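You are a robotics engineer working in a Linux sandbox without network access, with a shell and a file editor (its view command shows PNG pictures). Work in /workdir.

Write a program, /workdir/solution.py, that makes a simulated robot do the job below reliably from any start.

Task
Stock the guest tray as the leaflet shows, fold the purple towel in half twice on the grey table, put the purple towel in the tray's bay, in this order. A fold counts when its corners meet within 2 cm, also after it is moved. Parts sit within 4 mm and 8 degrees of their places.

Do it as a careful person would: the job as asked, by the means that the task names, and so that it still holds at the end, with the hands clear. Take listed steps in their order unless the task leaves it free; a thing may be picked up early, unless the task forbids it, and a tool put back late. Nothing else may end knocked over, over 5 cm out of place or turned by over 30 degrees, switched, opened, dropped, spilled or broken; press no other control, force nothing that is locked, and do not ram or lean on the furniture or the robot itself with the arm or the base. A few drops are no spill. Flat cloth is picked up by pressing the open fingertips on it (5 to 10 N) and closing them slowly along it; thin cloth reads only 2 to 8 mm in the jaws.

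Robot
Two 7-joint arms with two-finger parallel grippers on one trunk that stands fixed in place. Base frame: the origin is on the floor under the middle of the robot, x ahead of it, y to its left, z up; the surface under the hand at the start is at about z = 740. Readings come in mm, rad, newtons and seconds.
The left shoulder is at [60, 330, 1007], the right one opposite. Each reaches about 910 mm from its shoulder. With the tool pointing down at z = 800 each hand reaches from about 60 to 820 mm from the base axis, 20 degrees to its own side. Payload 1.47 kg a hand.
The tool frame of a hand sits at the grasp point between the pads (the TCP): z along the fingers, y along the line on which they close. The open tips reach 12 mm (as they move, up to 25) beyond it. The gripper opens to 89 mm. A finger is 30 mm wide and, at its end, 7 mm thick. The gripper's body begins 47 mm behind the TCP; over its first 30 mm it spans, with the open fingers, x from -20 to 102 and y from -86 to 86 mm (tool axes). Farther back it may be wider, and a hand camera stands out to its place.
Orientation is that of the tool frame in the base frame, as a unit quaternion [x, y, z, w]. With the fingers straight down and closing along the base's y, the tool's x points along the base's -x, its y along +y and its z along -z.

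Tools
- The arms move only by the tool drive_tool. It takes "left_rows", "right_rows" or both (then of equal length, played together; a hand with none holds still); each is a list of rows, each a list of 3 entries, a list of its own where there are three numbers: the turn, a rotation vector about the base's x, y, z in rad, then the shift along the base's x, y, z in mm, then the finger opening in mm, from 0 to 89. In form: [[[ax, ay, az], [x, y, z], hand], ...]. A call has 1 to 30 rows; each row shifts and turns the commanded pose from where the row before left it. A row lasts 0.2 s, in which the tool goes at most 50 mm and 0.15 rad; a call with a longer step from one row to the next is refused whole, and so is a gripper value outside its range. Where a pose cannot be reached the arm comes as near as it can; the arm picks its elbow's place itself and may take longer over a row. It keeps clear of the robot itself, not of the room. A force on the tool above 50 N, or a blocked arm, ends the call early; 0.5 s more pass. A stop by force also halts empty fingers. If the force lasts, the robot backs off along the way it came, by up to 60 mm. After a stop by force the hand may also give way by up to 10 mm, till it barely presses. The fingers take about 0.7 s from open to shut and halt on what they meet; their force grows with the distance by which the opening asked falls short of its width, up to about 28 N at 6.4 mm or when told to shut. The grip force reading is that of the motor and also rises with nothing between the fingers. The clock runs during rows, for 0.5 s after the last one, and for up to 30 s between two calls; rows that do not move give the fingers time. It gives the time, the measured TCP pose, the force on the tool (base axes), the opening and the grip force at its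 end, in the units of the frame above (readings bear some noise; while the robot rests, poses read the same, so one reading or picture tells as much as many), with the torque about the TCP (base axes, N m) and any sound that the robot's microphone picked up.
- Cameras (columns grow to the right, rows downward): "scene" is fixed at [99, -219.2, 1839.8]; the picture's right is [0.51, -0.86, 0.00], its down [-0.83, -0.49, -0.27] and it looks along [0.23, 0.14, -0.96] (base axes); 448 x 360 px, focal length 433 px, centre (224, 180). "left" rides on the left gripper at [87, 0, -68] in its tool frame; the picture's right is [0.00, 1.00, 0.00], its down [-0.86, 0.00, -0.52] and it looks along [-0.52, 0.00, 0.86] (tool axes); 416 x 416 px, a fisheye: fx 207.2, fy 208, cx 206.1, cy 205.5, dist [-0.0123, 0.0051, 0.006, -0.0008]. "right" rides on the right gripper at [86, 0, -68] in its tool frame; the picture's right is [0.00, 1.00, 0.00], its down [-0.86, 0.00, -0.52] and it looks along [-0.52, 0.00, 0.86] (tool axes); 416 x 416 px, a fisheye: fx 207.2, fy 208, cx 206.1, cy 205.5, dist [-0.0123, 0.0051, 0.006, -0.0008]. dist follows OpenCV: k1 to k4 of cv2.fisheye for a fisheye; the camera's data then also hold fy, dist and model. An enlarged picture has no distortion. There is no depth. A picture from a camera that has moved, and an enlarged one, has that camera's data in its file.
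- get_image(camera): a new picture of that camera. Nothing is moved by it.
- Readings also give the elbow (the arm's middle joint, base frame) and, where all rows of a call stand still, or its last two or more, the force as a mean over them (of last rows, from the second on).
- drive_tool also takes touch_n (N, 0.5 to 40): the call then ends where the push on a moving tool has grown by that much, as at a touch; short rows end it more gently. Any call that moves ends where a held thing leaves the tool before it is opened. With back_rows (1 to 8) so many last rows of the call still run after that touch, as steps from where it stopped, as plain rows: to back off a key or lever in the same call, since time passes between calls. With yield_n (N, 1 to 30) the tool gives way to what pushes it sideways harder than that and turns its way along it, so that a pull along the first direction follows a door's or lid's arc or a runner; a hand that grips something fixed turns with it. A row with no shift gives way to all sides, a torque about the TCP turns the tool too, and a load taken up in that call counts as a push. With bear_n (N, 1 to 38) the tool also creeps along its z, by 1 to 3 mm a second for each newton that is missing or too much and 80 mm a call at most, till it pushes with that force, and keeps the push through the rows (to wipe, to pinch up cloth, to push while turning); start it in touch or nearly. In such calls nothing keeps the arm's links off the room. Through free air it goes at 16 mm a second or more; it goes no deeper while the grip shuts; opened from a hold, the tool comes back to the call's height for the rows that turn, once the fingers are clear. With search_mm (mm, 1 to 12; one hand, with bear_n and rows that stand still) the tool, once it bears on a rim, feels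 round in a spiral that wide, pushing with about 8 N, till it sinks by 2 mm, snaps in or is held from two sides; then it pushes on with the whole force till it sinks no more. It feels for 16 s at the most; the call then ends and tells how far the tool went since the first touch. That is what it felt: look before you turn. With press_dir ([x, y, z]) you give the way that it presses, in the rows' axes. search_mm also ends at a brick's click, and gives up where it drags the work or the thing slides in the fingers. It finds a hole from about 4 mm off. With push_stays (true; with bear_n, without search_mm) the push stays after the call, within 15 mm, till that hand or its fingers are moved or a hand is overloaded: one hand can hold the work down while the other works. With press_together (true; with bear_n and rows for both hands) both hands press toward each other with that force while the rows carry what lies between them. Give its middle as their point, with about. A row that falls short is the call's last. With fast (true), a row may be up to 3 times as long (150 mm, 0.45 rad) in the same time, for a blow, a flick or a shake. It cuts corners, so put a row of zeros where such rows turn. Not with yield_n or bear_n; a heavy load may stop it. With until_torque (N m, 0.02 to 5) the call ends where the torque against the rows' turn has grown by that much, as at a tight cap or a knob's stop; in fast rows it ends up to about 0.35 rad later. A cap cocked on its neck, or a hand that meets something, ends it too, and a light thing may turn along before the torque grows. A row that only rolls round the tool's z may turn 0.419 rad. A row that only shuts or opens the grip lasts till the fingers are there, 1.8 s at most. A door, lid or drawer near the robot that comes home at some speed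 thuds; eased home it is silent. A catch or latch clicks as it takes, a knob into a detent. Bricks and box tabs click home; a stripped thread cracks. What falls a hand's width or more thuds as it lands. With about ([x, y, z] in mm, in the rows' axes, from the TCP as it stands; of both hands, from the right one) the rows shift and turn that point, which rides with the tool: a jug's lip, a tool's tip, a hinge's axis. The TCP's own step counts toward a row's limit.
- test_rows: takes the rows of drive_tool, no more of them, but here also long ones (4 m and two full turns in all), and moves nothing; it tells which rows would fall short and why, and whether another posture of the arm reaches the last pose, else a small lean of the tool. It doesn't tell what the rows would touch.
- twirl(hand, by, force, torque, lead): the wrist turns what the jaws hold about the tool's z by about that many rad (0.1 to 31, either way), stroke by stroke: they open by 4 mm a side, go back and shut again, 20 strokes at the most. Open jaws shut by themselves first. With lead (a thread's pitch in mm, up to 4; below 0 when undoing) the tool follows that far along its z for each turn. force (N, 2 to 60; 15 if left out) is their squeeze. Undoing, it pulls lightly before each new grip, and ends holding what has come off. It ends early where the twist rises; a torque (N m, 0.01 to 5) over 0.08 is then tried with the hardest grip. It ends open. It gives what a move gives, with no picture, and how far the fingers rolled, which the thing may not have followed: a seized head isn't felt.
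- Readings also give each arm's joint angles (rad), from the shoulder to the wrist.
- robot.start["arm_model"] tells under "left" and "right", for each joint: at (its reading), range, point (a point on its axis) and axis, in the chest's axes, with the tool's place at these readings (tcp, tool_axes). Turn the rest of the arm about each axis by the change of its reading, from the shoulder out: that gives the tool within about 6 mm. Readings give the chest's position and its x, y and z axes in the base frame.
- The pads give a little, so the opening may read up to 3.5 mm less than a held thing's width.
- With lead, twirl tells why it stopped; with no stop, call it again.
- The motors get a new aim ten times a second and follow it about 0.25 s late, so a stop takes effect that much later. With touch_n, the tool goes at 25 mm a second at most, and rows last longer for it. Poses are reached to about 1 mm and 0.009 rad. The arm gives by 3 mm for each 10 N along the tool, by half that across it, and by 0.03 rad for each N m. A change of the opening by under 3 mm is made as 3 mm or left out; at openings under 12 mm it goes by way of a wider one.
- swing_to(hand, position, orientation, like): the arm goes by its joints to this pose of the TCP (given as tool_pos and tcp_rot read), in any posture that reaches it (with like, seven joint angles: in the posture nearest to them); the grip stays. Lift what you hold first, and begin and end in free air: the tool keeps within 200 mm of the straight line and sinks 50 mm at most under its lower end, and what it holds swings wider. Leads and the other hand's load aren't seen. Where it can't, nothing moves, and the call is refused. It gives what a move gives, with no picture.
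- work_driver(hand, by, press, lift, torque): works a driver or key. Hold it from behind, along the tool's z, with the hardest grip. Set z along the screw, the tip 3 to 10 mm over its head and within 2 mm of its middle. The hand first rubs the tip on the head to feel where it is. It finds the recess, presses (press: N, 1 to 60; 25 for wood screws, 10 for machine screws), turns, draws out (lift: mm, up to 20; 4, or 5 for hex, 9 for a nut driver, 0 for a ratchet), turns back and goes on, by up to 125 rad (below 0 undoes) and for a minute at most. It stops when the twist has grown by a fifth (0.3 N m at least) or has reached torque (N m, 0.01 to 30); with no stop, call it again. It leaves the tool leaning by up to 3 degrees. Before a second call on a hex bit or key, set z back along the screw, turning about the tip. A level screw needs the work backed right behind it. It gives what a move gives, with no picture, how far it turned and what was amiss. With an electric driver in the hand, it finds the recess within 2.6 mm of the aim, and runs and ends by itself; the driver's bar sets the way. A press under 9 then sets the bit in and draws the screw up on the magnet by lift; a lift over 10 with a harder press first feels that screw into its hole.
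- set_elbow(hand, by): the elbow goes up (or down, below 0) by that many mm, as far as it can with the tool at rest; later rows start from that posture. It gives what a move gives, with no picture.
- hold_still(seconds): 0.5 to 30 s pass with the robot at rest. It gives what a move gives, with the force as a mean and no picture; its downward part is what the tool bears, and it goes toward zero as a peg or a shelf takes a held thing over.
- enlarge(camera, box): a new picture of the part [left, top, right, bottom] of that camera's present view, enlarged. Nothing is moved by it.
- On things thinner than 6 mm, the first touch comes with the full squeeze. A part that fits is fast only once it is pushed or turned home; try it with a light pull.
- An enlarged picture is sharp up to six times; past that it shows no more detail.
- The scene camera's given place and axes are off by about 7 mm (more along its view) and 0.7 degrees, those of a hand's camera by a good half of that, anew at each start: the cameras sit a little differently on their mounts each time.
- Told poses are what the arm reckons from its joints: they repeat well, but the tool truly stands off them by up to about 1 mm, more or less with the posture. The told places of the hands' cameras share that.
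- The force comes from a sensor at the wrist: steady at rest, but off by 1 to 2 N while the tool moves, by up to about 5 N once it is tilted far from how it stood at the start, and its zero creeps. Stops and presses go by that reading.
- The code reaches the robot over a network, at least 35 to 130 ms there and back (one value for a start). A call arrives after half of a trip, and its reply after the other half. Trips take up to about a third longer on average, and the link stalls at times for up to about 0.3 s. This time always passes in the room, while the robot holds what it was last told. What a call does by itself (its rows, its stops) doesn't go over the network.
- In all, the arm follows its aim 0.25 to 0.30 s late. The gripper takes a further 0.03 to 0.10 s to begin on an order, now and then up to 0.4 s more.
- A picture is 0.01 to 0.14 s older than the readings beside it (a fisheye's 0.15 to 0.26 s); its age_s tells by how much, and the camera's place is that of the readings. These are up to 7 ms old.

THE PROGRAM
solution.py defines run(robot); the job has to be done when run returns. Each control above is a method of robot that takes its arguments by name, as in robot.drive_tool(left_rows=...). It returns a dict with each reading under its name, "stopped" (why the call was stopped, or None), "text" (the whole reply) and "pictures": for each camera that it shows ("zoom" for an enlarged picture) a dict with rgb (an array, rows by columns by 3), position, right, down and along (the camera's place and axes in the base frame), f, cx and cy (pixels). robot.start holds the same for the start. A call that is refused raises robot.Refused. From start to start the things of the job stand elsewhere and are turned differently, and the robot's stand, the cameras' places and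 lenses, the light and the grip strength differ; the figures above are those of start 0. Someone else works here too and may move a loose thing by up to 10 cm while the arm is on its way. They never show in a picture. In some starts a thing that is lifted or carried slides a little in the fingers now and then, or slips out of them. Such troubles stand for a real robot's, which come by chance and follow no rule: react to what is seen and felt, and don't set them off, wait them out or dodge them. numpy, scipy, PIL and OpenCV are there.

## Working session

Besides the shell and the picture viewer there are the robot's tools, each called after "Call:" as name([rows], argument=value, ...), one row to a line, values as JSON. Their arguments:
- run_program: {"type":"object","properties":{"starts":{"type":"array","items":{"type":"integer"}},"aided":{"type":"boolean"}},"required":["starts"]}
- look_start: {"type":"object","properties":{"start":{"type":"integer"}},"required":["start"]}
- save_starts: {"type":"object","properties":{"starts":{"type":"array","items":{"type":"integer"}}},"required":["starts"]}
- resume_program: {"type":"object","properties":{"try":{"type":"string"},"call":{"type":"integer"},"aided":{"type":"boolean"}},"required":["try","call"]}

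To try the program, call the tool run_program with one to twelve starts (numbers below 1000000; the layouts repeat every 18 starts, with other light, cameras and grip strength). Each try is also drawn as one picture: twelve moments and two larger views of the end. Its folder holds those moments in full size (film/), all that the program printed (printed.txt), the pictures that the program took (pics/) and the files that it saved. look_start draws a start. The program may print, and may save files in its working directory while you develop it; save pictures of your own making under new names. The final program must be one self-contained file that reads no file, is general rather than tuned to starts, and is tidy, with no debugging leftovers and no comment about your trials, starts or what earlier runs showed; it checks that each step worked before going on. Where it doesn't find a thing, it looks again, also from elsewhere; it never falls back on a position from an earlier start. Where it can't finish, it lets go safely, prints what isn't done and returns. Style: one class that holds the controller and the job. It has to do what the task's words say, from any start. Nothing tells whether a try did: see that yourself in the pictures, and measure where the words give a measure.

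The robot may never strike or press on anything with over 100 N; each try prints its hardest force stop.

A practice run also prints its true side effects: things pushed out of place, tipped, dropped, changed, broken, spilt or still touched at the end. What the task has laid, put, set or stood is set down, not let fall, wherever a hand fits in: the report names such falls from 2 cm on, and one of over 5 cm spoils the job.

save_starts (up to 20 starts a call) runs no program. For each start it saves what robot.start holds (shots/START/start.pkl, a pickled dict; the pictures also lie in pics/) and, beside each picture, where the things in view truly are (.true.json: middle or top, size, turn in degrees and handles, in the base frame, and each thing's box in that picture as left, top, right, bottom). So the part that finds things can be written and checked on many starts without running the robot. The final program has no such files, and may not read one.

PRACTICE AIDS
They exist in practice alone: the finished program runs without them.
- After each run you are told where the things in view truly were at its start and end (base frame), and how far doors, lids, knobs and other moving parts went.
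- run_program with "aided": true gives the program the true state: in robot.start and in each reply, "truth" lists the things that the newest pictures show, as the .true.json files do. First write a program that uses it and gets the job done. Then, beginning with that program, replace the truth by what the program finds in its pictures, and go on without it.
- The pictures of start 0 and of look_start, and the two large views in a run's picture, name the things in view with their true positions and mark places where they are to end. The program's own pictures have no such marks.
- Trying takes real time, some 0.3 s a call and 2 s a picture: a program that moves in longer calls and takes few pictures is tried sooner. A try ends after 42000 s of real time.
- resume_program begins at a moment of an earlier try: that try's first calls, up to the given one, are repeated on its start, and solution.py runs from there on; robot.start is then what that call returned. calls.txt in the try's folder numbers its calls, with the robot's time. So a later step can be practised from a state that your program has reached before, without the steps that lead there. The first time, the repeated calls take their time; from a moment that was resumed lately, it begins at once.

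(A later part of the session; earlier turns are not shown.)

```bash
cd /workdir && cat src/d_find.py
```

```text
def colour_map(view, name):
    """How much each pixel has the colour of a thing, from 0 to 1."""
    if name not in view.colours:
        hue, tolerance, saturation = COLOURS[name]
        light, a, b = np.moveaxis(view.lab, -1, 0)
        off = np.abs(wrap(np.arctan2(b, a) - np.radians(hue))) / np.radians(tolerance)
        vivid = np.hypot(a, b) / (light + 16) / saturation
        share = np.clip(2.5 - 2 * off, 0, 1) * np.clip(5 * vivid - 4.5, 0, 1) * (light > 4)
        view.colours[name] = share.astype(np.float32)
    return view.colours[name]


def mosaic(views, name, ground):
    """How much the points of a grid have the colour of a thing, as a mean over views."""
    total, count = 0, 0.2
    for view in views:
        pixels = project(view, ground)
        room = sample(view.room, pixels)
        total, count = total + room * sample(colour_map(view, name), pixels), count + room
    return total / count


def peaks(scores, count, apart):
    """Layer, row and column of the best few separate maxima in a stack of score maps."""
    best, found = scores.max(0), []
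    for _ in range(count):
        row, column = np.unravel_index(best.argmax(), best.shape)
        found.append((scores[:, row, column].argmax(), row, column))
        best[max(row - apart, 0):row + apart + 1, max(column - apart, 0):column + apart + 1] = -9
    return found


def spectra(stencils, shape):
    """Fourier transforms that slide centred stencils over a map of some shape."""
    half = stencils.shape[1] // 2
    padded = np.zeros((len(stencils), *(fft.next_fast_len(side + half + 1) for side in shape)), np.complex64)
    padded[:, :2 * half + 1, :2 * half + 1] = stencils
    return fft.fft2(np.roll(padded, (-half, -half), (1, 2))).conj()


def slide(transforms, field):
    spectrum = fft.fft2(field.astype(np.complex64), transforms.shape[1:])
    return np.array([fft.ifft2(spectrum * each)[:len(field), :field.shape[1]].real for each in transforms])


def outline_scores(points, directions, views, ground, yaws):
    """How well a level outline, at each yaw and place of a grid, meets edges that run its way."""
    cell = ground[0, 1, 0] - ground[0, 0, 0]
    size = int(np.linalg.norm(points[:, :2], axis=1).max() / cell) + 2
    stencils = np.zeros((len(yaws), 2 * size + 1, 2 * size + 1), np.complex64)
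    for stencil, spin in zip(stencils, np.exp(1j * yaws)):
        places = (points[:, 0] + 1j * points[:, 1]) * spin / cell + size * (1 + 1j)
        normals = 1j * (directions[:, 0] + 1j * directions[:, 1]) * spin
        np.add.at(stencil, (np.rint(places.imag).astype(int), np.rint(places.real).astype(int)), normals ** 2)
    transforms = spectra(stencils / len(points), ground.shape[:2])
    scores, cover = np.zeros((len(yaws), *ground.shape[:2]), np.float32), 0.7
    for view in views:
        pixels = project(view, ground)
        weight = sample(view.room, pixels) * np.clip(2.2 * unit(eye_pose(view)[:3, 3] - ground)[..., 2] - 0.9, 0, 1)
        down, across = np.gradient(sample(view.lab, pixels), axis=(0, 1))
        field = ((across + 1j * down) ** 2).sum(2)
        field = ndimage.gaussian_filter(field / (np.abs(field) + 1.2 ** 2) * weight, 0.7)
        for score, match in zip(scores, slide(transforms, field)):
            score += 0.25 * match + 0.75 * cv2.dilate(match, np.ones((5, 5), np.uint8))
        cover = cover + ndimage.uniform_filter(weight, size)
    return scores / cover.astype(np.float32)


def beside(thing, points, margin):
    """Which points lie off the ground that a level thing covers."""
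    return (np.abs(inward(thing.pose, points)) > thing.shape.half + margin)[..., :2].any(-1)


def outline_guesses(name, views, zone, others):
    """Level poses within a zone at which a flat thing's outline shows."""
    shape = SHAPES[name]
    points, directions = outline(shape, np.array([0, 0, 5000.0]))
    top = 5 if name == "soap" else points[:, 2].max()
    middle = (points.max(0) + points.min(0)) * [0.5, 0.5, 0] + UP * top
    large = name in ("tray", "board")
    yaws = np.radians(np.arange(0, 360 if name == "tray" else 180, 3 if large else 6))
    ground = ground_grid(*zone, 3 if large else 2, TABLE + top)
    if not large:
        heights = ground_height(ground.reshape(-1, 3), others).reshape(ground.shape[:2])
        ground[..., 2] += shape.half[2] + np.maximum(heights - TABLE, 7)
    scores = outline_scores(points - middle, directions, views, ground, yaws)
    if name in COLOURS:
        scores *= 0.2 + ndimage.uniform_filter(mosaic(views, name, ground), int(shape.half[1] / 2))
    for thing in others:
        if thing.name == "leaflet":
            scores *= inward(thing.pose, ground)[..., 0] < -12
        elif thing.name == "tray" and large:
            scores *= beside(thing, ground, 10)
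    return [frame(ground[row, column], turn(UP * yaws[layer])) @ frame(-middle)
            for layer, row, column in peaks(scores, 3, 10)]


def colour_guesses(name, views, zone):
    """Standing and lying poses within a zone that would fill a round thing with its colour."""
    radius = SHAPES[name].half[0]
    standing = np.mean([mosaic(views, name, ground_grid(*zone, 2, TABLE + z)) for z in (25, 45, 65, 85)], 0)
    ground = ground_grid(*zone, 2, TABLE + 4 + radius)
    flat = mosaic(views, name, ground)
    guesses = [frame([*ground[row, column, :2], TABLE + 48])
               for _, row, column in peaks(cv2.GaussianBlur(standing, (0, 0), radius / 4)[None], 2, 12)
               if standing[row, column] > 0.25]
    yaws = np.radians(np.arange(0, 180, 7.5))
    stencils = np.array([(np.abs(ground_grid((0, 0), 50, 2, 0) @ turn(UP * yaw)) < [41, radius, 1]).all(2)
                         for yaw in yaws])
    scores = slide(spectra(stencils / stencils.sum((1, 2), keepdims=True), flat.shape), flat)
    for layer, row, column in peaks(scores, 2, 25):
        if scores[layer, row, column] > 0.3:
            guesses += [frame(ground[row, column], turn(UP * yaws[layer]) @ turn([0, way * np.pi / 2, 0]))
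                        for way in (-1, 1)]
    return guesses


def colour_share(thing, colour, views, others):
    """The share of a thing's visible outside that has a colour, glare and deep shade left aside."""
    hits = count = 0
    for view in views:
        points, _ = outline(thing.shape, inward(thing.pose, eye_pose(view)[:3, 3]))
        points = outward(thing.pose, points)
        points = points[in_sight(view, points, thing, others)]
        if len(points):
            inside = project(view, 0.75 * points + 0.25 * thing.pose[:3, 3])[None]
            hits += sample(colour_map(view, colour) * view.exposed, inside).sum()
            count += sample(view.exposed, inside).sum()
    return (hits + 2) / (count + 5)


def rating(thing, views, others):
    """How well a fitted thing agrees with the views; above SURE it is taken to be there."""
    share = colour_share(thing, thing.name, views, others) if thing.name in COLOURS else 1
    if thing.name == "dish":
        share = 1 - colour_share(thing, "board", views, others)
    return thing.support * min(1, share / 0.6)


def refit(name, pose, views, others, reaches=(7, 5, 3, 2, 1.2), **options):
    """A thing fitted to the views from a first guess, with its rating."""
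    thing, others = make_thing(name, pose), [other for other in others if other.name != name]
    options.setdefault("doubt", FREE_DOUBT if name in PARTS else LEVEL_DOUBT)
    fit([thing], views, others, reaches, **options)
    thing.rating = rating(thing, views, others)
    return thing


def refit_expected(name, pose, views, others, departures, **options):
    """Like refit, for a part that is expected close to a pose but may have made one of some departures."""
    expected = refit(name, pose, views, others, (3, 2, 1.2, 1), **options)
    departed = best_of(refit(name, departure @ pose, views, others, **options) for departure in departures)
    return departed if departed.rating > 1.12 * expected.rating else expected


def ground_height(points, things):
    """The height of the table, with the board, towel or tray on it, under each of some points."""
    heights = np.full(len(points), TABLE)
    for ground in (thing for thing in things if thing.name in GROUNDS):
        blocks = ground.shape.blocks
        over = (np.abs(inward(ground.pose, points)[:, None] - blocks[:, :3]) < blocks[:, 3:6])[..., :2].all(2)
        heights += (over * (blocks[:, 2] + blocks[:, 5])).max(1)
    return heights


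def levelled(name, pose, others):
    """The nearest pose in which a part rests level on the ground under its middle."""
    axis, half = pose[:3, 2], SHAPES[name].half
    standing = abs(axis[2]) > 0.7
    rotation = turn(arc_between(axis, UP * np.sign(axis[2]) if standing else unit(axis * [1, 1, 0]))) @ pose[:3, :3]
    height = ground_height(pose[None, :3, 3], others)[0] + (half[2] if standing else half[0] - 3 * (name == "mug"))
    return frame([*pose[:2, 3], height], rotation)


def refit_resting(name, pose, views, others):
    """Like refit, but a part is tried both level and leaning, as it does over the board's edge."""
    tries = [refit(name, pose, views, others)]
    level = levelled(name, tries[0].pose, others)
    if name in FLAT:
        tries += [refit(name, level @ frame(rotation=turn(lean)), views, others)
                  for lean in ([0.22, 0, 0], [-0.22, 0, 0], [0, 0.22, 0], [0, -0.22, 0])]
    best = best_of(tries)
    resting = refit(name, level, views, others, doubt=LEVEL_DOUBT)
    if resting.rating > 0.88 * best.rating:
        return resting
    points = outward(best.pose, surface_points(best.shape.blocks, 8))
    sunk = (ground_height(points, [other for other in others if other.name != "tray"]) - points[:, 2]).max()
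    best.pose = shifted(best.pose, UP * np.clip(sunk - 1, 0, 4))
    return best


def best_of(things):
    return max(things, key=lambda thing: thing.rating)


def find(name, views, zone, others, hints=()):
    """A thing as found within a zone (middle and reach) or at one of some likely poses; see its rating."""
    if name in ROUND:
        guesses = [levelled(name, guess, others) for guess in colour_guesses(name, views, zone)]
    else:
        guesses = outline_guesses(name, views, zone, others)
    found = [refit(name, guess, views, others) for guess in guesses] or [make_thing(name, frame([*zone[0], TABLE]))]
    best = refit_resting(name, best_of(found).pose, views, others) if name in PARTS else best_of(found)
    return best_of([best, *(refit(name, hint, views, others) for hint in hints)])


def find_seats(tray, views):
    """Where the leaflet puts each part, in the tray's frame; a bottle goes into the ring of its colour."""
    def agreement(rings):
        return sum(mosaic(views, name, outward(tray.pose, circle(18, 25, *ring))[None]).mean()
                   for name, ring in zip(BOTTLES, rings))
    rings = max(permutations(RINGS), key=agreement)
    places = {**SEATS, **{name: (*ring, 48) for name, ring in zip(BOTTLES, rings)}}
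    return {name: frame(place) for name, place in places.items()}


def find_leaflet(views, tray):
    """The leaflet, from where its cream and brown paper begins behind the other things."""
    ground, yaws = ground_grid((660, -100), (140, 520), 4, TABLE + 2), np.radians(np.arange(-20, 21, 2.0))
    paper = np.maximum(mosaic(views, "cream", ground), mosaic(views, "board", ground)) * beside(tray, ground, 30)
    x, y, _ = np.moveaxis(np.array([ground_grid((0, 0), 272, 4, 0) @ turn(UP * yaw) for yaw in yaws]), -1, 0)
    stencils = 2.0 * ((x > 2) & (x < 40) & (np.abs(y) < 210)) - ((np.abs(x) < 40) & (np.abs(y) < 250))
    layer, row, column = peaks(slide(spectra(stencils, paper.shape), paper), 1, 1)[0]
    return make_thing("leaflet", frame([*ground[row, column, :2], TABLE], turn(UP * yaws[layer])))


def find_walls(views):
    """The walls beside the table, from where its grey gives way to cream on the left."""
    ground, surplus = ground_grid((500, 580), (160, 180), 4, TABLE), 0
    for view in views:
        pixels = project(view, ground)
        surplus = surplus + (sample(view.room, pixels) * (sample(colour_map(view, "cream"), pixels) - 0.6)).sum(1)
    return make_thing("walls", frame([500, ground[np.cumsum(surplus).argmin(), 0, 1], TABLE]))


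def find_brink(views):
    """The x of the table's near edge, where the dark floor gives way to it."""
    ground = ground_grid((260, -100), (120, 400), 2, TABLE)
    total, count = 0, 0.1
    for view in views:
        pixels = project(view, ground)
        room = sample(view.room, pixels)
        total, count = total + room * sample(view.lab[..., 0], pixels), count + room
    light = np.median(total / count, 0)
    rise = np.diff(light[:-10]).argmax()
    return ground[0, rise + (light[rise:] > 0.9 * light[rise + 8]).argmax(), 0]


def find_towel(views, height, yaw=None):
    """The towel with its size and corners (near left, near right, far right, far left), or None."""
    ground = ground_grid((450, -100), (300, 600), 2, TABLE + height)
    purple = cv2.morphologyEx((mosaic(views, "towel", ground) > 0.5).astype(np.uint8), cv2.MORPH_OPEN, np.ones((3, 3)))
    joined = cv2.morphologyEx(purple, cv2.MORPH_CLOSE, np.ones((23, 23)))
    borders, _ = cv2.findContours(joined, cv2.RETR_EXTERNAL, cv2.CHAIN_APPROX_NONE)
    border = max(borders, key=cv2.contourArea, default=None)
    if border is None or cv2.contourArea(border) < 800:
        return None
    points = ground[border[:, 0, 1], border[:, 0, 0]]
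    yaw = wrap(4 * np.radians(cv2.minAreaRect(border)[2])) / 4 if yaw is None else yaw
    axes = frame(rotation=turn(UP * yaw))
    local, corners = inward(axes, points), []
    for diagonal in np.array([[-1, 1, 0], [-1, -1, 0], [1, -1, 0], [1, 1, 0]]):
        corner = local[(local @ diagonal).argmax()].copy()
        inside = (corner - local) * diagonal
        for axis in (0, 1):
            edge = (inside[:, axis] < 12) & (np.abs(inside[:, 1 - axis] - 32) < 20)
            corner[axis] = local[edge, axis].mean() if edge.any() else corner[axis]
        corners.append(corner - 1.5 * diagonal)
    corners = outward(axes, corners)
    ahead = corners[2] + corners[3] - corners[0] - corners[1]
    towel = make_thing("towel", frame([*corners.mean(0)[:2], TABLE], turn(UP * heading(ahead))))
    towel.corners, towel.border = corners, points
    towel.size = np.ptp(inward(towel.pose, points), axis=0)[:2] - 4
    towel.rating = 4 * cv2.contourArea(border) / np.prod(towel.size + 4)
    return towel


def towel_misfit(towel, views, height):
    """How long a stretch shows ground just inside the towel's known border, or purple just outside it."""
    diagonals = np.sign(inward(towel.pose, towel.corners))[:, :2] @ towel.pose[:3, :2].T
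    inner, outer = (along(towel.corners * [1, 1, 0] + margin * diagonals, 4)[0] + UP * TABLE for margin in (-12, 12))
    stretch = 0
    for view in views:
        bare, purple = view.room * (colour_map(view, "towel") < 0.3), view.room * (colour_map(view, "towel") > 0.7)
        stretch += 4 * sample(bare, project(view, inner + UP * height / 3)[None]).sum()
        stretch += 4 * sample(purple, project(view, outer + [[UP * 0], [UP * height]])).min(0).sum()
    return stretch
```

```bash
cd /workdir && cat src/d_plan.py
```

```text
# ---------------------------------------------------------------------------------------- planning

SHOULDERS = {"left": np.array([60.0, 330, 1007]), "right": np.array([60.0, -330, 1007])}
# Where the tools wait and where they look over the table from, and which way their cameras stand out.
PARKING = {"left": (300, 480, 60), "right": (340, -540, 0)}
SURVEY = {"left": ((400, 330, -90), (363, 400, 0), (363, 230, 0), (363, 60, 0), (400, 140, 90), (400, 350, 90)),
          "right": ((440, -150, 90), (430, -340, 90), (400, -400, 0), (430, -480, -90), (430, -300, -90),
                    (450, -100, -90))}
PARTS_ZONE = ((410, 240), (230, 400))
TRAY_ZONE = ((430, -400), (260, 340))
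TABLE_ZONE = ((430, -20), (260, 660))
# How far below its top a flat part is gripped.
GRIP_DEPTH = {"dish": 10, "rack": 7, "soap": 16}
# The height above the table that the fingertips keep over the rim round a flat part's seat.
TIP_FLOOR = {"dish": 26, "rack": 38.5, "soap": 38.5}
# How far a part may be from its seat, sideways, in height and in angle.
PLAY = {name: np.array([3.2, 4, 0.11] if name in ("rack", "soap") else [4.5, 4.5, 0.12]) for name in PARTS}
# The height above which nothing stands but the leaflet.
CLEAR = TABLE + 108


def pointing_down(position, camera_heading, lean=(0, 0, 0)):
    return frame(position, turn(lean) @ turn(UP * camera_heading) @ np.diag([1.0, -1, -1]))


def bearing(hand, position):
    return heading(position - SHOULDERS[hand])


def posture(hand, pose):
    """A tool's lean, and its swivel, which is 0 when the camera points away from the shoulder."""
    lean = arc_between(-UP, pose[:3, 2])
    return lean, wrap(heading(turn(-lean) @ pose[:3, 0]) - bearing(hand, pose[:3, 3]))


def glide(hand, start, end, count):
    """Poses on a straight line, turning the way round that the wrist allows."""
    (lean, swivel), (last_lean, last_swivel) = posture(hand, start), posture(hand, end)
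    poses = []
    for share in np.linspace(0, 1, count + 1)[1:]:
        position = start[:3, 3] + share * (end - start)[:3, 3]
        poses.append(pointing_down(position, bearing(hand, position) + swivel + share * (last_swivel - swivel),
                                   lean + share * (last_lean - lean)))
    return poses


def backed(pose, by):
    return pose @ frame(UP * -by)


def strain(hand, pose):
    """How awkward a tool pose is for an arm; infinite if it is plainly out of reach."""
    lean, swivel = posture(hand, pose)
    wrist = backed(pose, 250)[:3, 3] - SHOULDERS[hand]
    reach = np.hypot(*wrist[:2])
    if abs(swivel) > 2.75 or reach > 690 or np.linalg.norm(lean) > (0.65 if hand == "left" else 1.3):
        return np.inf
    leaning_in = max(0, pose[:2, 2] @ wrist[:2] / reach)
    return ((swivel / 2.4) ** 4 + np.linalg.norm(lean) + 3 * lean @ lean + (max(0, reach - 620) / 50) ** 2
            + leaning_in * max(0, 450 - reach) / 25)


@lru_cache(None)
def gripper_points(opening):
    blocks = gripper_blocks(opening)
    return np.concatenate([surface_points(blocks[:4], 36), surface_points(blocks[4:], 16)])


def forearm_points(pose):
    """How far to either side the forearm may bulge out above a tool."""
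    return backed(pose, 250)[:3, 3] + [[0, 125, 50], [0, -125, 50]]


def gaps(points, things):
    """The distance from each point to the nearest thing, as far as it is under 50 mm."""
    nearest = np.full(len(points), 50.0)
    for thing in things:
        local = inward(thing.pose, points)
        near = (np.abs(local) < thing.shape.half + 50).all(1)
        nearest[near] = np.minimum(nearest[near], distance(thing.shape.blocks, local[near]))
    return nearest


def crowding(pose, opening, things):
    """How little room the gripper has at a pose; infinite if it would touch something."""
    local = gripper_points(round(opening))
    points, allowance = outward(pose, local), 5 * (local[:, 2] < -20)
    if gaps(forearm_points(pose), things).min() < 0:
        return np.inf
    floor = np.minimum(points[:, 2] - TABLE, gaps(points, [thing for thing in things if thing.name in GROUNDS]))
    side = (gaps(points, [thing for thing in things if thing.name not in GROUNDS]) - allowance / 2).min()
    if (floor - allowance).min() < 1 or side < 1.5:
        return np.inf
    return 4 * max(0, 1 - side / 14) ** 2


def grip(point, closing, down, pitch, width, depth):
    """A tool pose, pitched about its closing line, whose fingers shut on a width and reach past a point."""
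    approach = turn(closing * pitch) @ down
    reach = (depth - 15 * abs(np.sin(pitch))) / np.cos(pitch)
    rotation = np.c_[np.cross(closing, approach), closing, approach]
    return frame(point + approach * (reach - fingertip(width)), rotation)


def grips(thing):
    """Ways to take a part as it lies: the tool's pose, the width met, the most room round it and how poor the hold is."""
    pose, half, found = thing.pose, thing.shape.half, []
    if thing.name in FLAT:
        top = outward(pose, UP * half[2])
        for axis, way, aside, pitch, share in product((1, 0), (1, -1), (0, 9, -9), (0, 0.2, -0.2, 0.4, -0.4), (1, 0.7)):
            width, depth = 2 * half[axis], share * GRIP_DEPTH[thing.name]
            if share == 1 or abs(pitch) < 0.3:
                take = grip(top + aside * pose[:3, 1 - axis], way * pose[:3, axis], -pose[:3, 2], pitch, width, depth)
                found.append((take, width, 89 - width, 0.08 * abs(aside) + 8 * abs(pitch) + 8 * (1 - share) + 9 * (width > 76)))
        if thing.name == "rack":
            found += [(grip(top, way * pose[:3, 0], -pose[:3, 2], 0, 30, 4), 30, 3.5, 9) for way in (1, -1)]
    elif pose[2, 2] > 0.7:
        point, width = outward(pose, UP * (26 if thing.name == "mug" else 14)), 2 * half[0]
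        for yaw, pitch in product(np.radians(np.arange(0, 360, 15)), (0, 0.4, -0.4)):
            closing = unit(np.cross(pose[:3, 2], turn(UP * yaw)[0]))
            found.append((grip(point, closing, -pose[:3, 2], pitch, width, 11 + 12 * abs(pitch)), width, 16, 0))
    else:
        point, width = outward(pose, UP * 8), 2 * half[0]
        for pitch, way, roll in product((-0.35, 0, 0.35, 0.6, 0.8, 1.0), (1, -1), (0, 0.3, -0.3)):
            down = turn(pose[:3, 2] * roll) @ -UP
            closing, depth = way * unit(np.cross(pose[:3, 2], down)), min(half[0] - 3.5, 20) - 20 * abs(roll)
            found.append((grip(point, closing, down, way * pitch, width, depth), width, 16, 25 * abs(roll)))
    return found


def turns_of(name, pose, alike=True):
    """A pose turned about its upright; if alike, only as the part's symmetry makes it look the same."""
    step = 180 if alike and name in FLAT else 15
    return [pose @ frame(rotation=turn(UP * yaw)) for yaw in np.radians(np.arange(0, 360, step))]


def nearest_turn(name, goal, pose):
    """Of the poses that a part's symmetry makes the same as a goal, the one nearest to a pose."""
    if name in FLAT:
        return min(turns_of(name, goal), key=lambda each: np.linalg.norm(turn_between(pose, each)))
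    return frame(goal[:3, 3], turn(arc_between(pose[:3, 2], goal[:3, 2])) @ pose[:3, :3])


def misfit(name, pose, goal):
    """How far a part is from a goal, sideways, in height and in angle, its symmetry set aside."""
    error = (pose - goal)[:3, 3]
    angle = np.linalg.norm(turn_between(pose, nearest_turn(name, goal, pose)))
    return np.array([np.hypot(*error[:2]), abs(error[2]), angle])


def free_spots(thing, things, shunned):
    """A few standing poses for a part on clear ground that both hands reach, the best first.

    shunned gives poses to stay away from, each with a distance.
    """
    name, half = thing.name, thing.shape.half
    lying = name in ROUND and thing.pose[2, 2] < 0.7
    under = circle(np.hypot(half[0], half[2 if lying else 1]) + 7, TABLE + 15)
    standing = [other for other in things if other.name not in ("board", "towel")]
    # The towel keeps a lying bottle from rolling, but is a poor floor for a standing one.
    on_towel = -3 if lying else 1 if name in FLAT else 3
    rated, spots = [], []
    for x, y in product(range(330, 511, 15), range(-150, 261, 15)):
        heights = ground_height(under + [x, y, 0], things) - TABLE
        room = gaps(under + [x, y, 0], standing).min()
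        reach = max(np.hypot(x - shoulder[0], y - shoulder[1]) for shoulder in SHOULDERS.values())
        if np.ptp(heights) < (5 if name in FLAT else 1) and heights.max() < 10 and room > 7 and reach < 660:
            cost = np.ptp(heights) / 2 + (heights.max() == 4) * on_towel + (50 - room) / 10 + np.hypot(x - 410, y - 40) / 120
            rated.append((cost, (x, y, TABLE + heights.max() + half[2])))
    for _, place in sorted(rated):
        if len(spots) < 4 and all(np.linalg.norm(pose[:3, 3] - place) > apart for pose, apart in shunned):
            spots.append(frame(place))
            shunned = [*shunned, (spots[-1], 50)]
    return spots


def placings(plan, place, others, direct):
    """Ways to set down in its seat, or at a free spot, what a hand holds as planned, the best first.

    A round part that is held too squarely from the side to be stood up is laid down again, its top toward the right arm.
    """
    options, goals, extra = [], turns_of(plan.name, place, direct), 0 if direct else 4
    if direct and plan.name in FLAT:
        others = [other for other in others if other.name not in FLAT]
    lay = not direct and plan.name in ROUND and plan.hold[2, 2] > (-0.7 if plan.hand == "left" else -0.3)
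    if lay:
        lying = levelled(plan.name, frame(place[:3, 3], pointing_down(UP, 0)[:3, :3] @ plan.hold[:3, :3]), others)
        goals, extra = [frame(lying[:3, 3], goal[:3, :3] @ lying[:3, :3]) for goal in goals], 14
    for goal in sorted(goals, key=lambda goal: strain(plan.hand, goal @ inverse(plan.hold)))[:16]:
        put = goal @ inverse(plan.hold)
        cost = strain(plan.hand, put) + 0.15 * abs(posture(plan.hand, put)[1] - posture(plan.hand, plan.take)[1])
        if np.isfinite(cost):
            cost += crowding(shifted(put, UP * 3), plan.width + plan.slack / 2, others)
        if np.isfinite(cost):
            cost += plan.cost + extra + 2 * lay * goal[:3, 2] @ unit((goal[:3, 3] - SHOULDERS["right"]) * [1, 1, 0])
            options.append(SimpleNamespace(**{**vars(plan), "cost": cost, "goal": goal, "put": put, "direct": direct}))
    return sorted(options, key=lambda option: option.cost)


def takings(hand, thing, others):
    """Ways for a hand to take a part, the best first."""
    options, grounds = [], [other for other in others if other.name in GROUNDS]
    for take, width, room, cost in grips(thing):
        cost += strain(hand, take)
        if np.isfinite(cost):
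            cost, slack = min((cost + crowding(take, width + slack, others) + (16 - slack) / 6, slack)
                              for slack in {min(16, room), min(10, room)})
        if np.isfinite(cost) and np.isfinite(crowding(shifted(take, UP), width, grounds)):
            options.append(SimpleNamespace(name=thing.name, hand=hand, cost=cost, take=take, width=width, slack=slack,
                                           hold=inverse(take) @ thing.pose))
    return sorted(options, key=lambda option: option.cost)


def raised(pose, plan=None):
    """A tool pose, lifted if need be until the gripper and what it holds pass over everything."""
    points = gripper_points(50)
    if plan:
        points = np.r_[points, outward(plan.hold, box_corners(SHAPES[plan.name].half))]
    return shifted(pose, UP * max(0, CLEAR - outward(pose, points)[:, 2].min()))


def route(hand, start, end, plan=None):
    """Poses that lead up, across and down from one pose to another."""
    across = glide(hand, raised(start, plan), raised(end, plan), 5)
    return [raised(pose, plan) for pose in (start, *across)] + [end]
```

```bash
cd /workdir && sed -n 1,440p src/f_job.py
```

```text
# --------------------------------------------------------------------------------------------- job

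class GuestTrayJob:
    """Controls the robot and does the job. A step that goes wrong raises RuntimeError."""

    def __init__(self, robot):
        self.robot = robot
        self.reading = dict(robot.start)
        self.openings = dict.fromkeys(HANDS, 89.0)
        self.cameras = {hand: SimpleNamespace(correction=np.eye(4), grey=None, lens=None) for hand in HANDS}
        self.things = {}
        self.seats = {}
        self.seated = set()
        self.brink = None
        self.load = None
        self.troubles = (RuntimeError, robot.Refused)

    def work(self):
        steps = [("look over the table", self.prepare), ("stock the tray", self.stock_tray),
                 ("fold the towel", self.fold_towel), ("put the towel in the bay", self.stow_towel)]
        try:
            while steps:
                steps[0][1]()
                steps.pop(0)
        except self.troubles as trouble:
            print(f"Not done: {', '.join(name for name, _ in steps)} ({trouble}).")
        for hand in HANDS:
            try:
                self.let_go(hand)
                self.park(hand)
            except self.troubles as trouble:
                print(f"The {hand} hand is not parked ({trouble}).")

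    # ------------------------------------------------------------------------------------- moving

    def pose(self, hand):
        return frame(self.reading[hand + "_tool_pos"], Rotation.from_quat(self.reading[hand + "_tcp_rot"]).as_matrix())

    def width(self, hand):
        return self.reading[hand + "_gripper_width"]

    def is_at(self, hand, pose, slack=4):
        now = self.pose(hand)
        return np.linalg.norm((now - pose)[:3, 3]) < slack and np.linalg.norm(turn_between(now, pose)) < slack / 80

    def is_tucked(self):
        """Whether the left elbow leans inward, away from the wall beside it, or will as the arm draws back."""
        arm = turn(UP * bearing("left", self.pose("left")[:3, 3]))
        return ((self.reading["left_elbow"] - SHOULDERS["left"]) @ arm[:, 1] < -45
                or self.reading["left_joint angles"][1] > 0 and self.reading["left_joint angles"][2] > 0.6)

    def rows(self, paths, opening=None, step=45, swing=0.14):
        """Rows that lead the tools together through their lists of poses."""
        rows, last = {hand: [] for hand in paths}, {hand: self.pose(hand) for hand in paths}
        for index, poses in enumerate(zip(*paths.values())):
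            moves = [(turn_between(last[hand], pose), (pose - last[hand])[:3, 3]) for hand, pose in zip(paths, poses)]
            count = 1 + int((np.linalg.norm(moves, axis=2) / [swing, step]).max())
            for hand, pose, move in zip(paths, poses, moves):
                grip = self.openings[hand] if opening is None else opening[index] if np.ndim(opening) else opening
                rows[hand] += [[*(np.array(move) / count).tolist(), float(grip)]] * count
                last[hand] = pose
        return rows

    def drive(self, paths, opening=None, step=45, awaited="as much as was asked", **options):
        """Play paths; tells whether an awaited stop, such as a touch, ended them."""
        rows = self.rows(paths, opening, step)
        for first in range(0, len(next(iter(rows.values()))), 30):
            chunks = {hand: each[first:first + 30] for hand, each in rows.items()}
            self.reading = self.robot.drive_tool(**{hand + "_rows": each for hand, each in chunks.items()}, **options)
            self.openings.update({hand: each[-1][2] for hand, each in chunks.items()})
            if self.reading["stopped"]:
                if awaited in self.reading["stopped"]:
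                    return True
                raise RuntimeError(self.reading["stopped"])
        return False

    def set_grip(self, hand, opening):
        self.drive({hand: [self.pose(hand)] * 2}, opening)

    def swing(self, hand, pose):
        """Go to a pose in free air by the joints, into the arm's handiest posture."""
        side, tuck = (1, 0.8) if hand == "left" else (-1, 0.4)
        stretch = np.clip((np.linalg.norm((backed(pose, 250)[:3, 3] - SHOULDERS[hand])[:2]) - 360) / 200, 0, 1.3)
        like = np.array([-side * bearing(hand, pose[:3, 3]) - tuck, 1.2 * stretch - 0.4, tuck, 2.3 - 0.9 * stretch,
                         0.15 - 0.6 * stretch, 1.2, side * posture(hand, pose)[1]])
        self.reading = self.robot.swing_to(hand=hand, position=pose[:3, 3].tolist(), like=like.tolist(),
                                           orientation=Rotation.from_matrix(pose[:3, :3]).as_quat().tolist())
        if self.reading["stopped"]:
            raise RuntimeError(self.reading["stopped"])

    def travel(self, hand, end, opening=None):
        """Go to a pose, passing over everything unless it is close by."""
        load = self.load if self.load and self.load.hand == hand else None
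        if hand == "left" and not self.is_tucked():
            self.drive({hand: [shifted(raised(self.pose(hand), load), UP * 30)]}, opening)
            self.swing(hand, self.pose(hand))
        path = [end] if self.is_at(hand, end, 25) else route(hand, self.pose(hand), end, load)
        self.drive({hand: path[:-1] + [shifted(end, UP * 6), end, end]}, opening)
        if not self.is_at(hand, end):
            self.drive({hand: [raised(self.pose(hand), load)]})
            self.swing(hand, shifted(raised(end, load), UP * 50))
            self.drive({hand: [end, end]})
        if not self.is_at(hand, end):
            raise RuntimeError(f"the {hand} arm falls short")

    def station(self, x, y, angle, z):
        """A pose above the table, with room left between the arm and the wall."""
        limit = self.things["walls"].pose[1, 3] - 130 if "walls" in self.things else 300
        return pointing_down((x, min(y, limit), z), np.radians(angle))

    def park(self, hand):
        pose = self.station(*PARKING[hand], 1040)
        if not self.is_at(hand, pose, 30):
            self.travel(hand, pose, 89)

    def use(self, hand):
        """Get the other hand out of this one's way."""
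        self.park(HANDS[hand == "left"])

    def let_go(self, hand):
        """Set down what a hand still holds, open it and lift it clear."""
        if self.openings[hand] < self.width(hand) - 2:
            pose = self.pose(hand)
            self.drive({hand: [shifted(pose, UP * min(0, TABLE + 27 - pose[2, 3]))]}, step=3, touch_n=3)
            self.set_grip(hand, min(89, self.width(hand) + 12))
        if self.load and self.load.hand == hand:
            name, below, self.load = self.load.name, self.pose(hand) @ self.load.hold, None
            if name in PARTS:
                self.things[name].pose = levelled(name, below, self.others(name))
        self.drive({hand: [raised(self.pose(hand))]}, step=25)

    def can_do(self, plan, poses, margin=0):
        """Whether the arm reaches some poses in turn and keeps off the leaflet, the walls and the other hand."""
        path, last = [], self.pose(plan.hand)
        for pose in poses:
            path, last = path + route(plan.hand, last, pose, plan), pose
        points = np.concatenate([np.r_[outward(pose, gripper_points(50)), forearm_points(pose)] for pose in path])
        rows = self.rows({plan.hand: path}, step=999, swing=9)[plan.hand]
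        other = self.pose(HANDS[plan.hand == "left"])
        return (gaps(points, [self.things["leaflet"], self.things["walls"]]).min() > -margin
                and np.linalg.norm((points - other[:3, 3])[:, :2], axis=1).min() > 70 - margin
                and "every row is in reach" in self.robot.test_rows(**{plan.hand + "_rows": rows})["text"])

    # ------------------------------------------------------------------------------------ looking

    def look(self, hand, thing=None, margin=15):
        """A wide view from a hand, or one enlarged round a thing."""
        camera, tool = self.cameras[hand], self.pose(hand)
        if thing is None:
            reply = self.robot.get_image(camera=hand)
        else:
            pixels = project(SimpleNamespace(**{**vars(camera.lens), "tool": tool}),
                             outward(thing.pose, box_corners(thing.shape.half + [margin, margin, 0])))
            half = np.clip(np.ptp(pixels, axis=0).max() / 2, 36, 150)
            middle = np.clip((pixels.min(0) + pixels.max(0)) / 2, half, len(camera.lens.room) - half)
            reply = self.robot.enlarge(camera=hand, box=[int(edge) for edge in (*(middle - half), *(middle + half))])
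        view = make_view(next(iter(reply["pictures"].values())), camera, tool, self.width(hand))
        camera.lens = camera.lens or view
        if self.load and self.load.name == "bundle":
            view.room *= cv2.dilate(colour_map(view, "towel"), np.ones((9, 9))) < 0.5
        return view

    def others(self, name):
        return [thing for thing in self.things.values() if thing.name != name]

    def note(self, thing):
        """Take note of where a thing is; what sits in the tray goes with it, or is struck off if it has left."""
        if thing.name == "tray" and self.seated:
            move = thing.pose @ inverse(self.things["tray"].pose)
            for name in self.seated:
                self.things[name].pose = move @ self.things[name].pose
        if thing.name in self.seated and (misfit(thing.name, thing.pose, self.seat(thing.name)) > PLAY[thing.name]).any():
            self.seated.remove(thing.name)
        self.things[thing.name] = thing

    def survey(self):
        """Wide views of the whole table, by hand."""
        views = {hand: [] for hand in HANDS}
        for hand in HANDS:
            self.travel(hand, self.station(*SURVEY[hand][0], 935), 89)
        for stations in zip(*SURVEY.values()):
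            ends = [self.station(*station, 935) for station in stations]
            self.drive({hand: glide(hand, self.pose(hand), end, 3) + [end] for hand, end in zip(HANDS, ends)}, 89)
            for hand in HANDS:
                views[hand].append(self.look(hand))
        return views

    def look_around(self, hand, place, close=()):
        """Wide views of a place from three sides, and enlarged ones of some things."""
        offset = place[:2] - SHOULDERS[hand][:2]
        x, y = SHOULDERS[hand][:2] + unit(offset) * np.clip(np.linalg.norm(offset), 300, 600)
        views = []
        for swivel in np.array([80, 0, -80]) * (1 if posture(hand, self.pose(hand))[1] > 0 else -1):
            pose = self.station(min(x, 500), y, np.degrees(heading(offset)) + swivel, 950)
            self.travel(hand, raised(pose, self.load), None if self.load else 89)
            views += [self.look(hand, thing) for thing in (None, *close)]
        return views

    def search(self, name, hand):
        """Find a thing again: round where it was, and if that leaves doubt all over the table."""
        pose, others = self.things[name].pose, self.others(name)
        hints = [pose, self.seat(name)] if name in self.seats else [pose]
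        if not self.load and abs(pose[1, 3] - 20) > 130:
            hand = "left" if pose[1, 3] > 0 else "right"
        self.use(hand)
        thing = find(name, self.look_around(hand, pose[:3, 3]), (pose[:2, 3], 170), others, hints)
        if thing.rating < PLAIN and not self.load:
            thing = best_of([thing, find(name, sum(self.survey().values(), []), TABLE_ZONE, others, hints)])
        if thing.rating < SURE:
            raise RuntimeError(f"the {name} is not to be seen")
        self.note(thing)

    def prepare(self):
        """Bring the arms into a handy posture, true the cameras and find everything."""
        self.swing("right", pointing_down((400, -380, 1000), 0))
        self.swing("left", pointing_down((400, 290, 1000), -np.pi / 2))
        self.note(find_walls([self.look("left")]))
        views = self.survey()
        for hand in HANDS:
            calibrate_on_fingers(views[hand])
        everywhere = views["left"] + views["right"]
        self.note(find_walls(views["left"]))
        for name in ("tray", *ROUND, "soap", "dish", "rack", "board"):
            hand, zone = ("right", TRAY_ZONE) if name == "tray" else ("left", PARTS_ZONE)
            thing = find(name, views[hand], zone, self.others(name))
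            if thing.rating < SURE:
                thing = best_of([thing, find(name, everywhere, TABLE_ZONE, self.others(name))])
            self.note(thing)
            if thing.rating < SURE:
                self.search(name, hand)
            if name == "tray":
                self.note(find_leaflet(everywhere, self.things["tray"]))
        for hand, names in (("right", ["tray"]), ("left", [*ROUND, "soap", "rack"])):
            fit([self.things[name] for name in names], views[hand], list(self.things.values()), (2, 1.5, 1),
                LEVEL_DOUBT if hand == "right" else FREE_DOUBT, camera=self.cameras[hand])
        self.brink = find_brink(everywhere)
        self.seats = find_seats(self.things["tray"], views["right"])
        self.note(find_towel(everywhere, 6) or make_thing("towel", frame([*TABLE_ZONE[0], TABLE])))
        for name in PARTS:
            thing = refit_resting(name, self.things[name].pose, views["left"], self.others(name))
            if thing.rating > SURE:
                self.note(thing)

    # ----------------------------------------------------------------------------------- stocking

    def stock_tray(self):
        for _ in range(3):
            for name in PARTS:
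                self.stock(name)
            self.inspect()
            if self.seated == set(PARTS):
                return
        raise RuntimeError(f"out of place: {', '.join(set(PARTS) - self.seated)}")

    def stock(self, name):
        """Bring a part into its seat, by way of a free spot where the right hand can't do it at once."""
        last, hand, moving, lost = "it does not sit right", "right", name, False
        for _ in range(10):
            try:
                if lost:
                    self.let_go(hand)
                    self.search(moving, hand)
                if name in self.seated:
                    return
                moving, lost = name, False
                plan = self.plan(name, True) or self.plan_room(name)
                hand, moving = plan.hand, plan.name
                if self.pick(plan):
                    if not (plan.direct and self.put(True)):
                        self.put(False)
                    self.check(hand, moving)
            except self.troubles as trouble:
                if lost and "not to be seen" in str(last):
                    raise
                last, lost = trouble, True
        if lost or name not in self.seated:
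            raise RuntimeError(f"the {name} is not in its place: {last}")

    def inspect(self):
        """Look at the stocked tray from three sides, strike off what has left its seat and give the views."""
        self.use("right")
        views = self.look_around("right", self.things["tray"].pose[:3, 3], [self.things["soap"]])
        tray = refit("tray", self.things["tray"].pose, views, self.others("tray"))
        if tray.rating > SURE:
            self.note(tray)
        for name in ("soap", *ROUND):
            thing = refit_expected(name, self.seat(name), views, self.others(name), [np.eye(4)])
            if thing.rating < SURE or (misfit(name, thing.pose, self.seat(name)) > 1.4 * PLAY[name]).any():
                self.search(name, "right")
        return views

    def seat(self, name):
        return self.things["tray"].pose @ self.seats[name]

    def plan(self, name, to_seat, shunned=()):
        """The best way to take a part and to set it down in its seat or at a free spot, or None."""
        others, shunned = self.others(name), [*shunned, (self.things[name].pose, 50)]
        takes = [take for hand in HANDS for take in takings(hand, self.things[name], others)[:10]]
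        plans = [plan for take in takes if to_seat and take.hand == "right"
                 for plan in placings(take, self.seat(name), others, True)[:2]]
        spots = free_spots(self.things[name], others, shunned)
        for spot in spots or [None]:
            if spot is not None:
                plans += [plan for take in takes for plan in placings(take, spot, others, False)[:1]]
            for plan in sorted(plans, key=lambda plan: plan.cost)[:20]:
                self.use(plan.hand)
                if self.can_do(plan, [plan.take, plan.put]):
                    plan.spots = spots
                    return plan
            plans = []
        return None

    def plan_room(self, name):
        """A plan to move away a loose part that keeps the hands from another."""
        thing = self.things[name]
        apart = {other: np.linalg.norm((self.things[other].pose - thing.pose)[:2, 3])
                 for other in set(PARTS) - self.seated - {name}}
        for other in sorted(apart, key=apart.get):
            plan = apart[other] < 140 and self.plan(other, False, [(thing.pose, 150)])
            if plan:
                return plan
        raise RuntimeError("no way to take it")

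    def pick(self, plan):
        """Take a part after a close look; tells whether it still lay as the plan supposed."""
        hand, name = plan.hand, plan.name
        self.travel(hand, shifted(backed(plan.take, 20), UP * 40), plan.width + plan.slack)
        before = self.things[name]
        thing = refit_resting(name, before.pose, [self.look(hand, before)], self.others(name))
        if thing.rating < SURE:
            raise RuntimeError(f"the {name} is gone")
        self.note(thing)
        take = nearest_turn(name, thing.pose, before.pose) @ inverse(plan.hold)
        if (misfit(name, thing.pose, before.pose) > (6, 6, 0.14)).any():
            return False
        self.drive({hand: [shifted(backed(take, 20), UP * 20)]})
        if self.drive({hand: [backed(take, 20), take]}, step=4, touch_n=5) and not self.is_at(hand, take):
            raise RuntimeError(f"the fingers met something at the {name}")
        self.set_grip(hand, plan.width - 10)
        if abs(self.width(hand) - plan.width + 1) > 4:
            raise RuntimeError(f"the {name} is not between the fingers")
        self.load, self.seated = plan, self.seated - {name}
        self.drive({hand: [shifted(self.pose(hand), UP * 25)]}, step=12)
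        return True

    def measure_load(self, with_tray):
        """See how the held part sits in the fingers and, from the same place, where the tray is."""
        load, tool = self.load, self.pose(self.load.hand)
        guess = make_thing(load.name, tool @ load.hold)
        views = [self.look(load.hand, guess, 25)]
        slides = [tool @ frame(UP * down, turn([0, pitch, 0])) @ inverse(tool)
                  for down, pitch in ((0, 0), (7, 0), (3, 0.2), (3, -0.2))]
        thing = refit_expected(load.name, guess.pose, views, self.others(load.name), slides,
                               doubt=(5, 0.6, 5, 0.02, 0.2, 0.02), axes=tool[:3, :3])
        if thing.rating < SURE:
            raise RuntimeError(f"the {load.name} does not show in the hand")
        self.note(thing)
        load.hold = inverse(tool) @ thing.pose
        if with_tray:
            self.measure_tray(load.hand, "deck", views)

    def measure_tray(self, hand, outline, views, plain=0.5):
        """See from here where the tray is; if that is in doubt, look from elsewhere too."""
        here, views = self.pose(hand), views + [self.look(hand)]
        seen = refit(outline, self.things["tray"].pose, views, self.others("tray"))
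        if seen.rating < plain:
            self.search("tray", hand)
            self.travel(hand, here)
            seen = refit(outline, self.things["tray"].pose, views, self.others("tray"))
        if seen.rating > SURE:
            self.note(SimpleNamespace(**{**vars(self.things["tray"]), "pose": seen.pose, "rating": seen.rating}))

    def put(self, direct):
        """Lower the held part into its seat, or else at a free spot; tells whether it went down."""
        load, name, hand = self.load, self.load.name, self.load.hand
        entry = 18 if direct and name in ("rack", *ROUND) else 6
        for _ in range(6):
            load.take, others = self.pose(hand), self.others(name)
            places = [self.seat(name)] if direct else load.spots
            plan = next((plan for place in places for plan in placings(load, place, others, direct)[:6]
                         if self.can_do(plan, [plan.put], 12)), None)
            if not plan:
                break
            self.travel(hand, shifted(plan.put, UP * (entry + 14)))
            self.measure_load(direct)
            goal = nearest_turn(name, self.seat(name) if direct else plan.goal, self.things[name].pose)
            sideways, _, angle = misfit(name, self.things[name].pose, goal)
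            if sideways < 5 and angle < 0.12 and self.lower(goal, entry, direct):
                return True
        if not direct:
            raise RuntimeError(f"no room to set the {name} down")
        return False

    def lower(self, goal, entry, direct):
        """Line the held part up over a goal, lower it until it touches and let go if it is down."""
        load, hand = self.load, self.load.hand
        put = goal @ inverse(load.hold)
        tips = outward(put, gripper_points(round(load.width)))[:, 2].min()
        drop = max(0, TABLE + TIP_FLOOR.get(load.name, 0) * direct - tips)
        above = shifted(put, UP * (entry + 5))
        for _ in range(2):
            if not self.is_at(hand, above, 0.8):
                self.drive({hand: [above, above]}, step=10)
        below = shifted(put, UP * (drop or -2 - 4 * (not direct)))
        limit = put[2, 3] + drop + (3 if direct and load.name == "dish" else 7)
        self.drive({hand: [below]}, step=1.5, touch_n=3.5)
        if direct and load.name in ("dish", *ROUND):
            if self.pose(hand)[2, 3] > limit:
                self.drive({hand: [shifted(below, -UP * 2)]}, step=1, touch_n=9)
            if self.pose(hand)[2, 3] > limit:
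                self.feel(hand)
        if self.pose(hand)[2, 3] > limit:
            self.drive({hand: [above]}, step=10)
            return False
        self.set_grip(hand, load.width + load.slack / 2)
        self.load, self.things[load.name].pose = None, goal
        self.seated |= {load.name} if direct else set()
        self.drive({hand: [backed(self.pose(hand), 20), shifted(backed(self.pose(hand), 20), UP * 40)]}, step=15)
        return True

    def feel(self, hand):
        """Feel round for the hole on whose rim the held part bears."""
        self.reading = self.robot.drive_tool(**{hand + "_rows": self.rows({hand: [self.pose(hand)] * 2})[hand]},
                                             bear_n=8, search_mm=3, press_dir=[0, 0, -1])

    def check(self, hand, name):
        """Look at a part that was set down, and at the tray if it is to sit there."""
        self.set_grip(hand, 89)
        views = [self.look(hand, self.things[name], 25)]
        if name in self.seated:
            self.measure_tray(hand, "deck", views)
        pose = self.things[name].pose
        tilts = [pose @ frame(UP * 4, turn(lean)) @ inverse(pose)
                 for lean in ([0, 0, 0], [0.2, 0, 0], [-0.2, 0, 0], [0, 0.15, 0], [0, -0.15, 0])]
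        thing = refit_expected(name, pose, views, self.others(name), tilts)
        if thing.rating < SURE:
            raise RuntimeError(f"the {name} is not where it was set down")
        self.note(thing)
```

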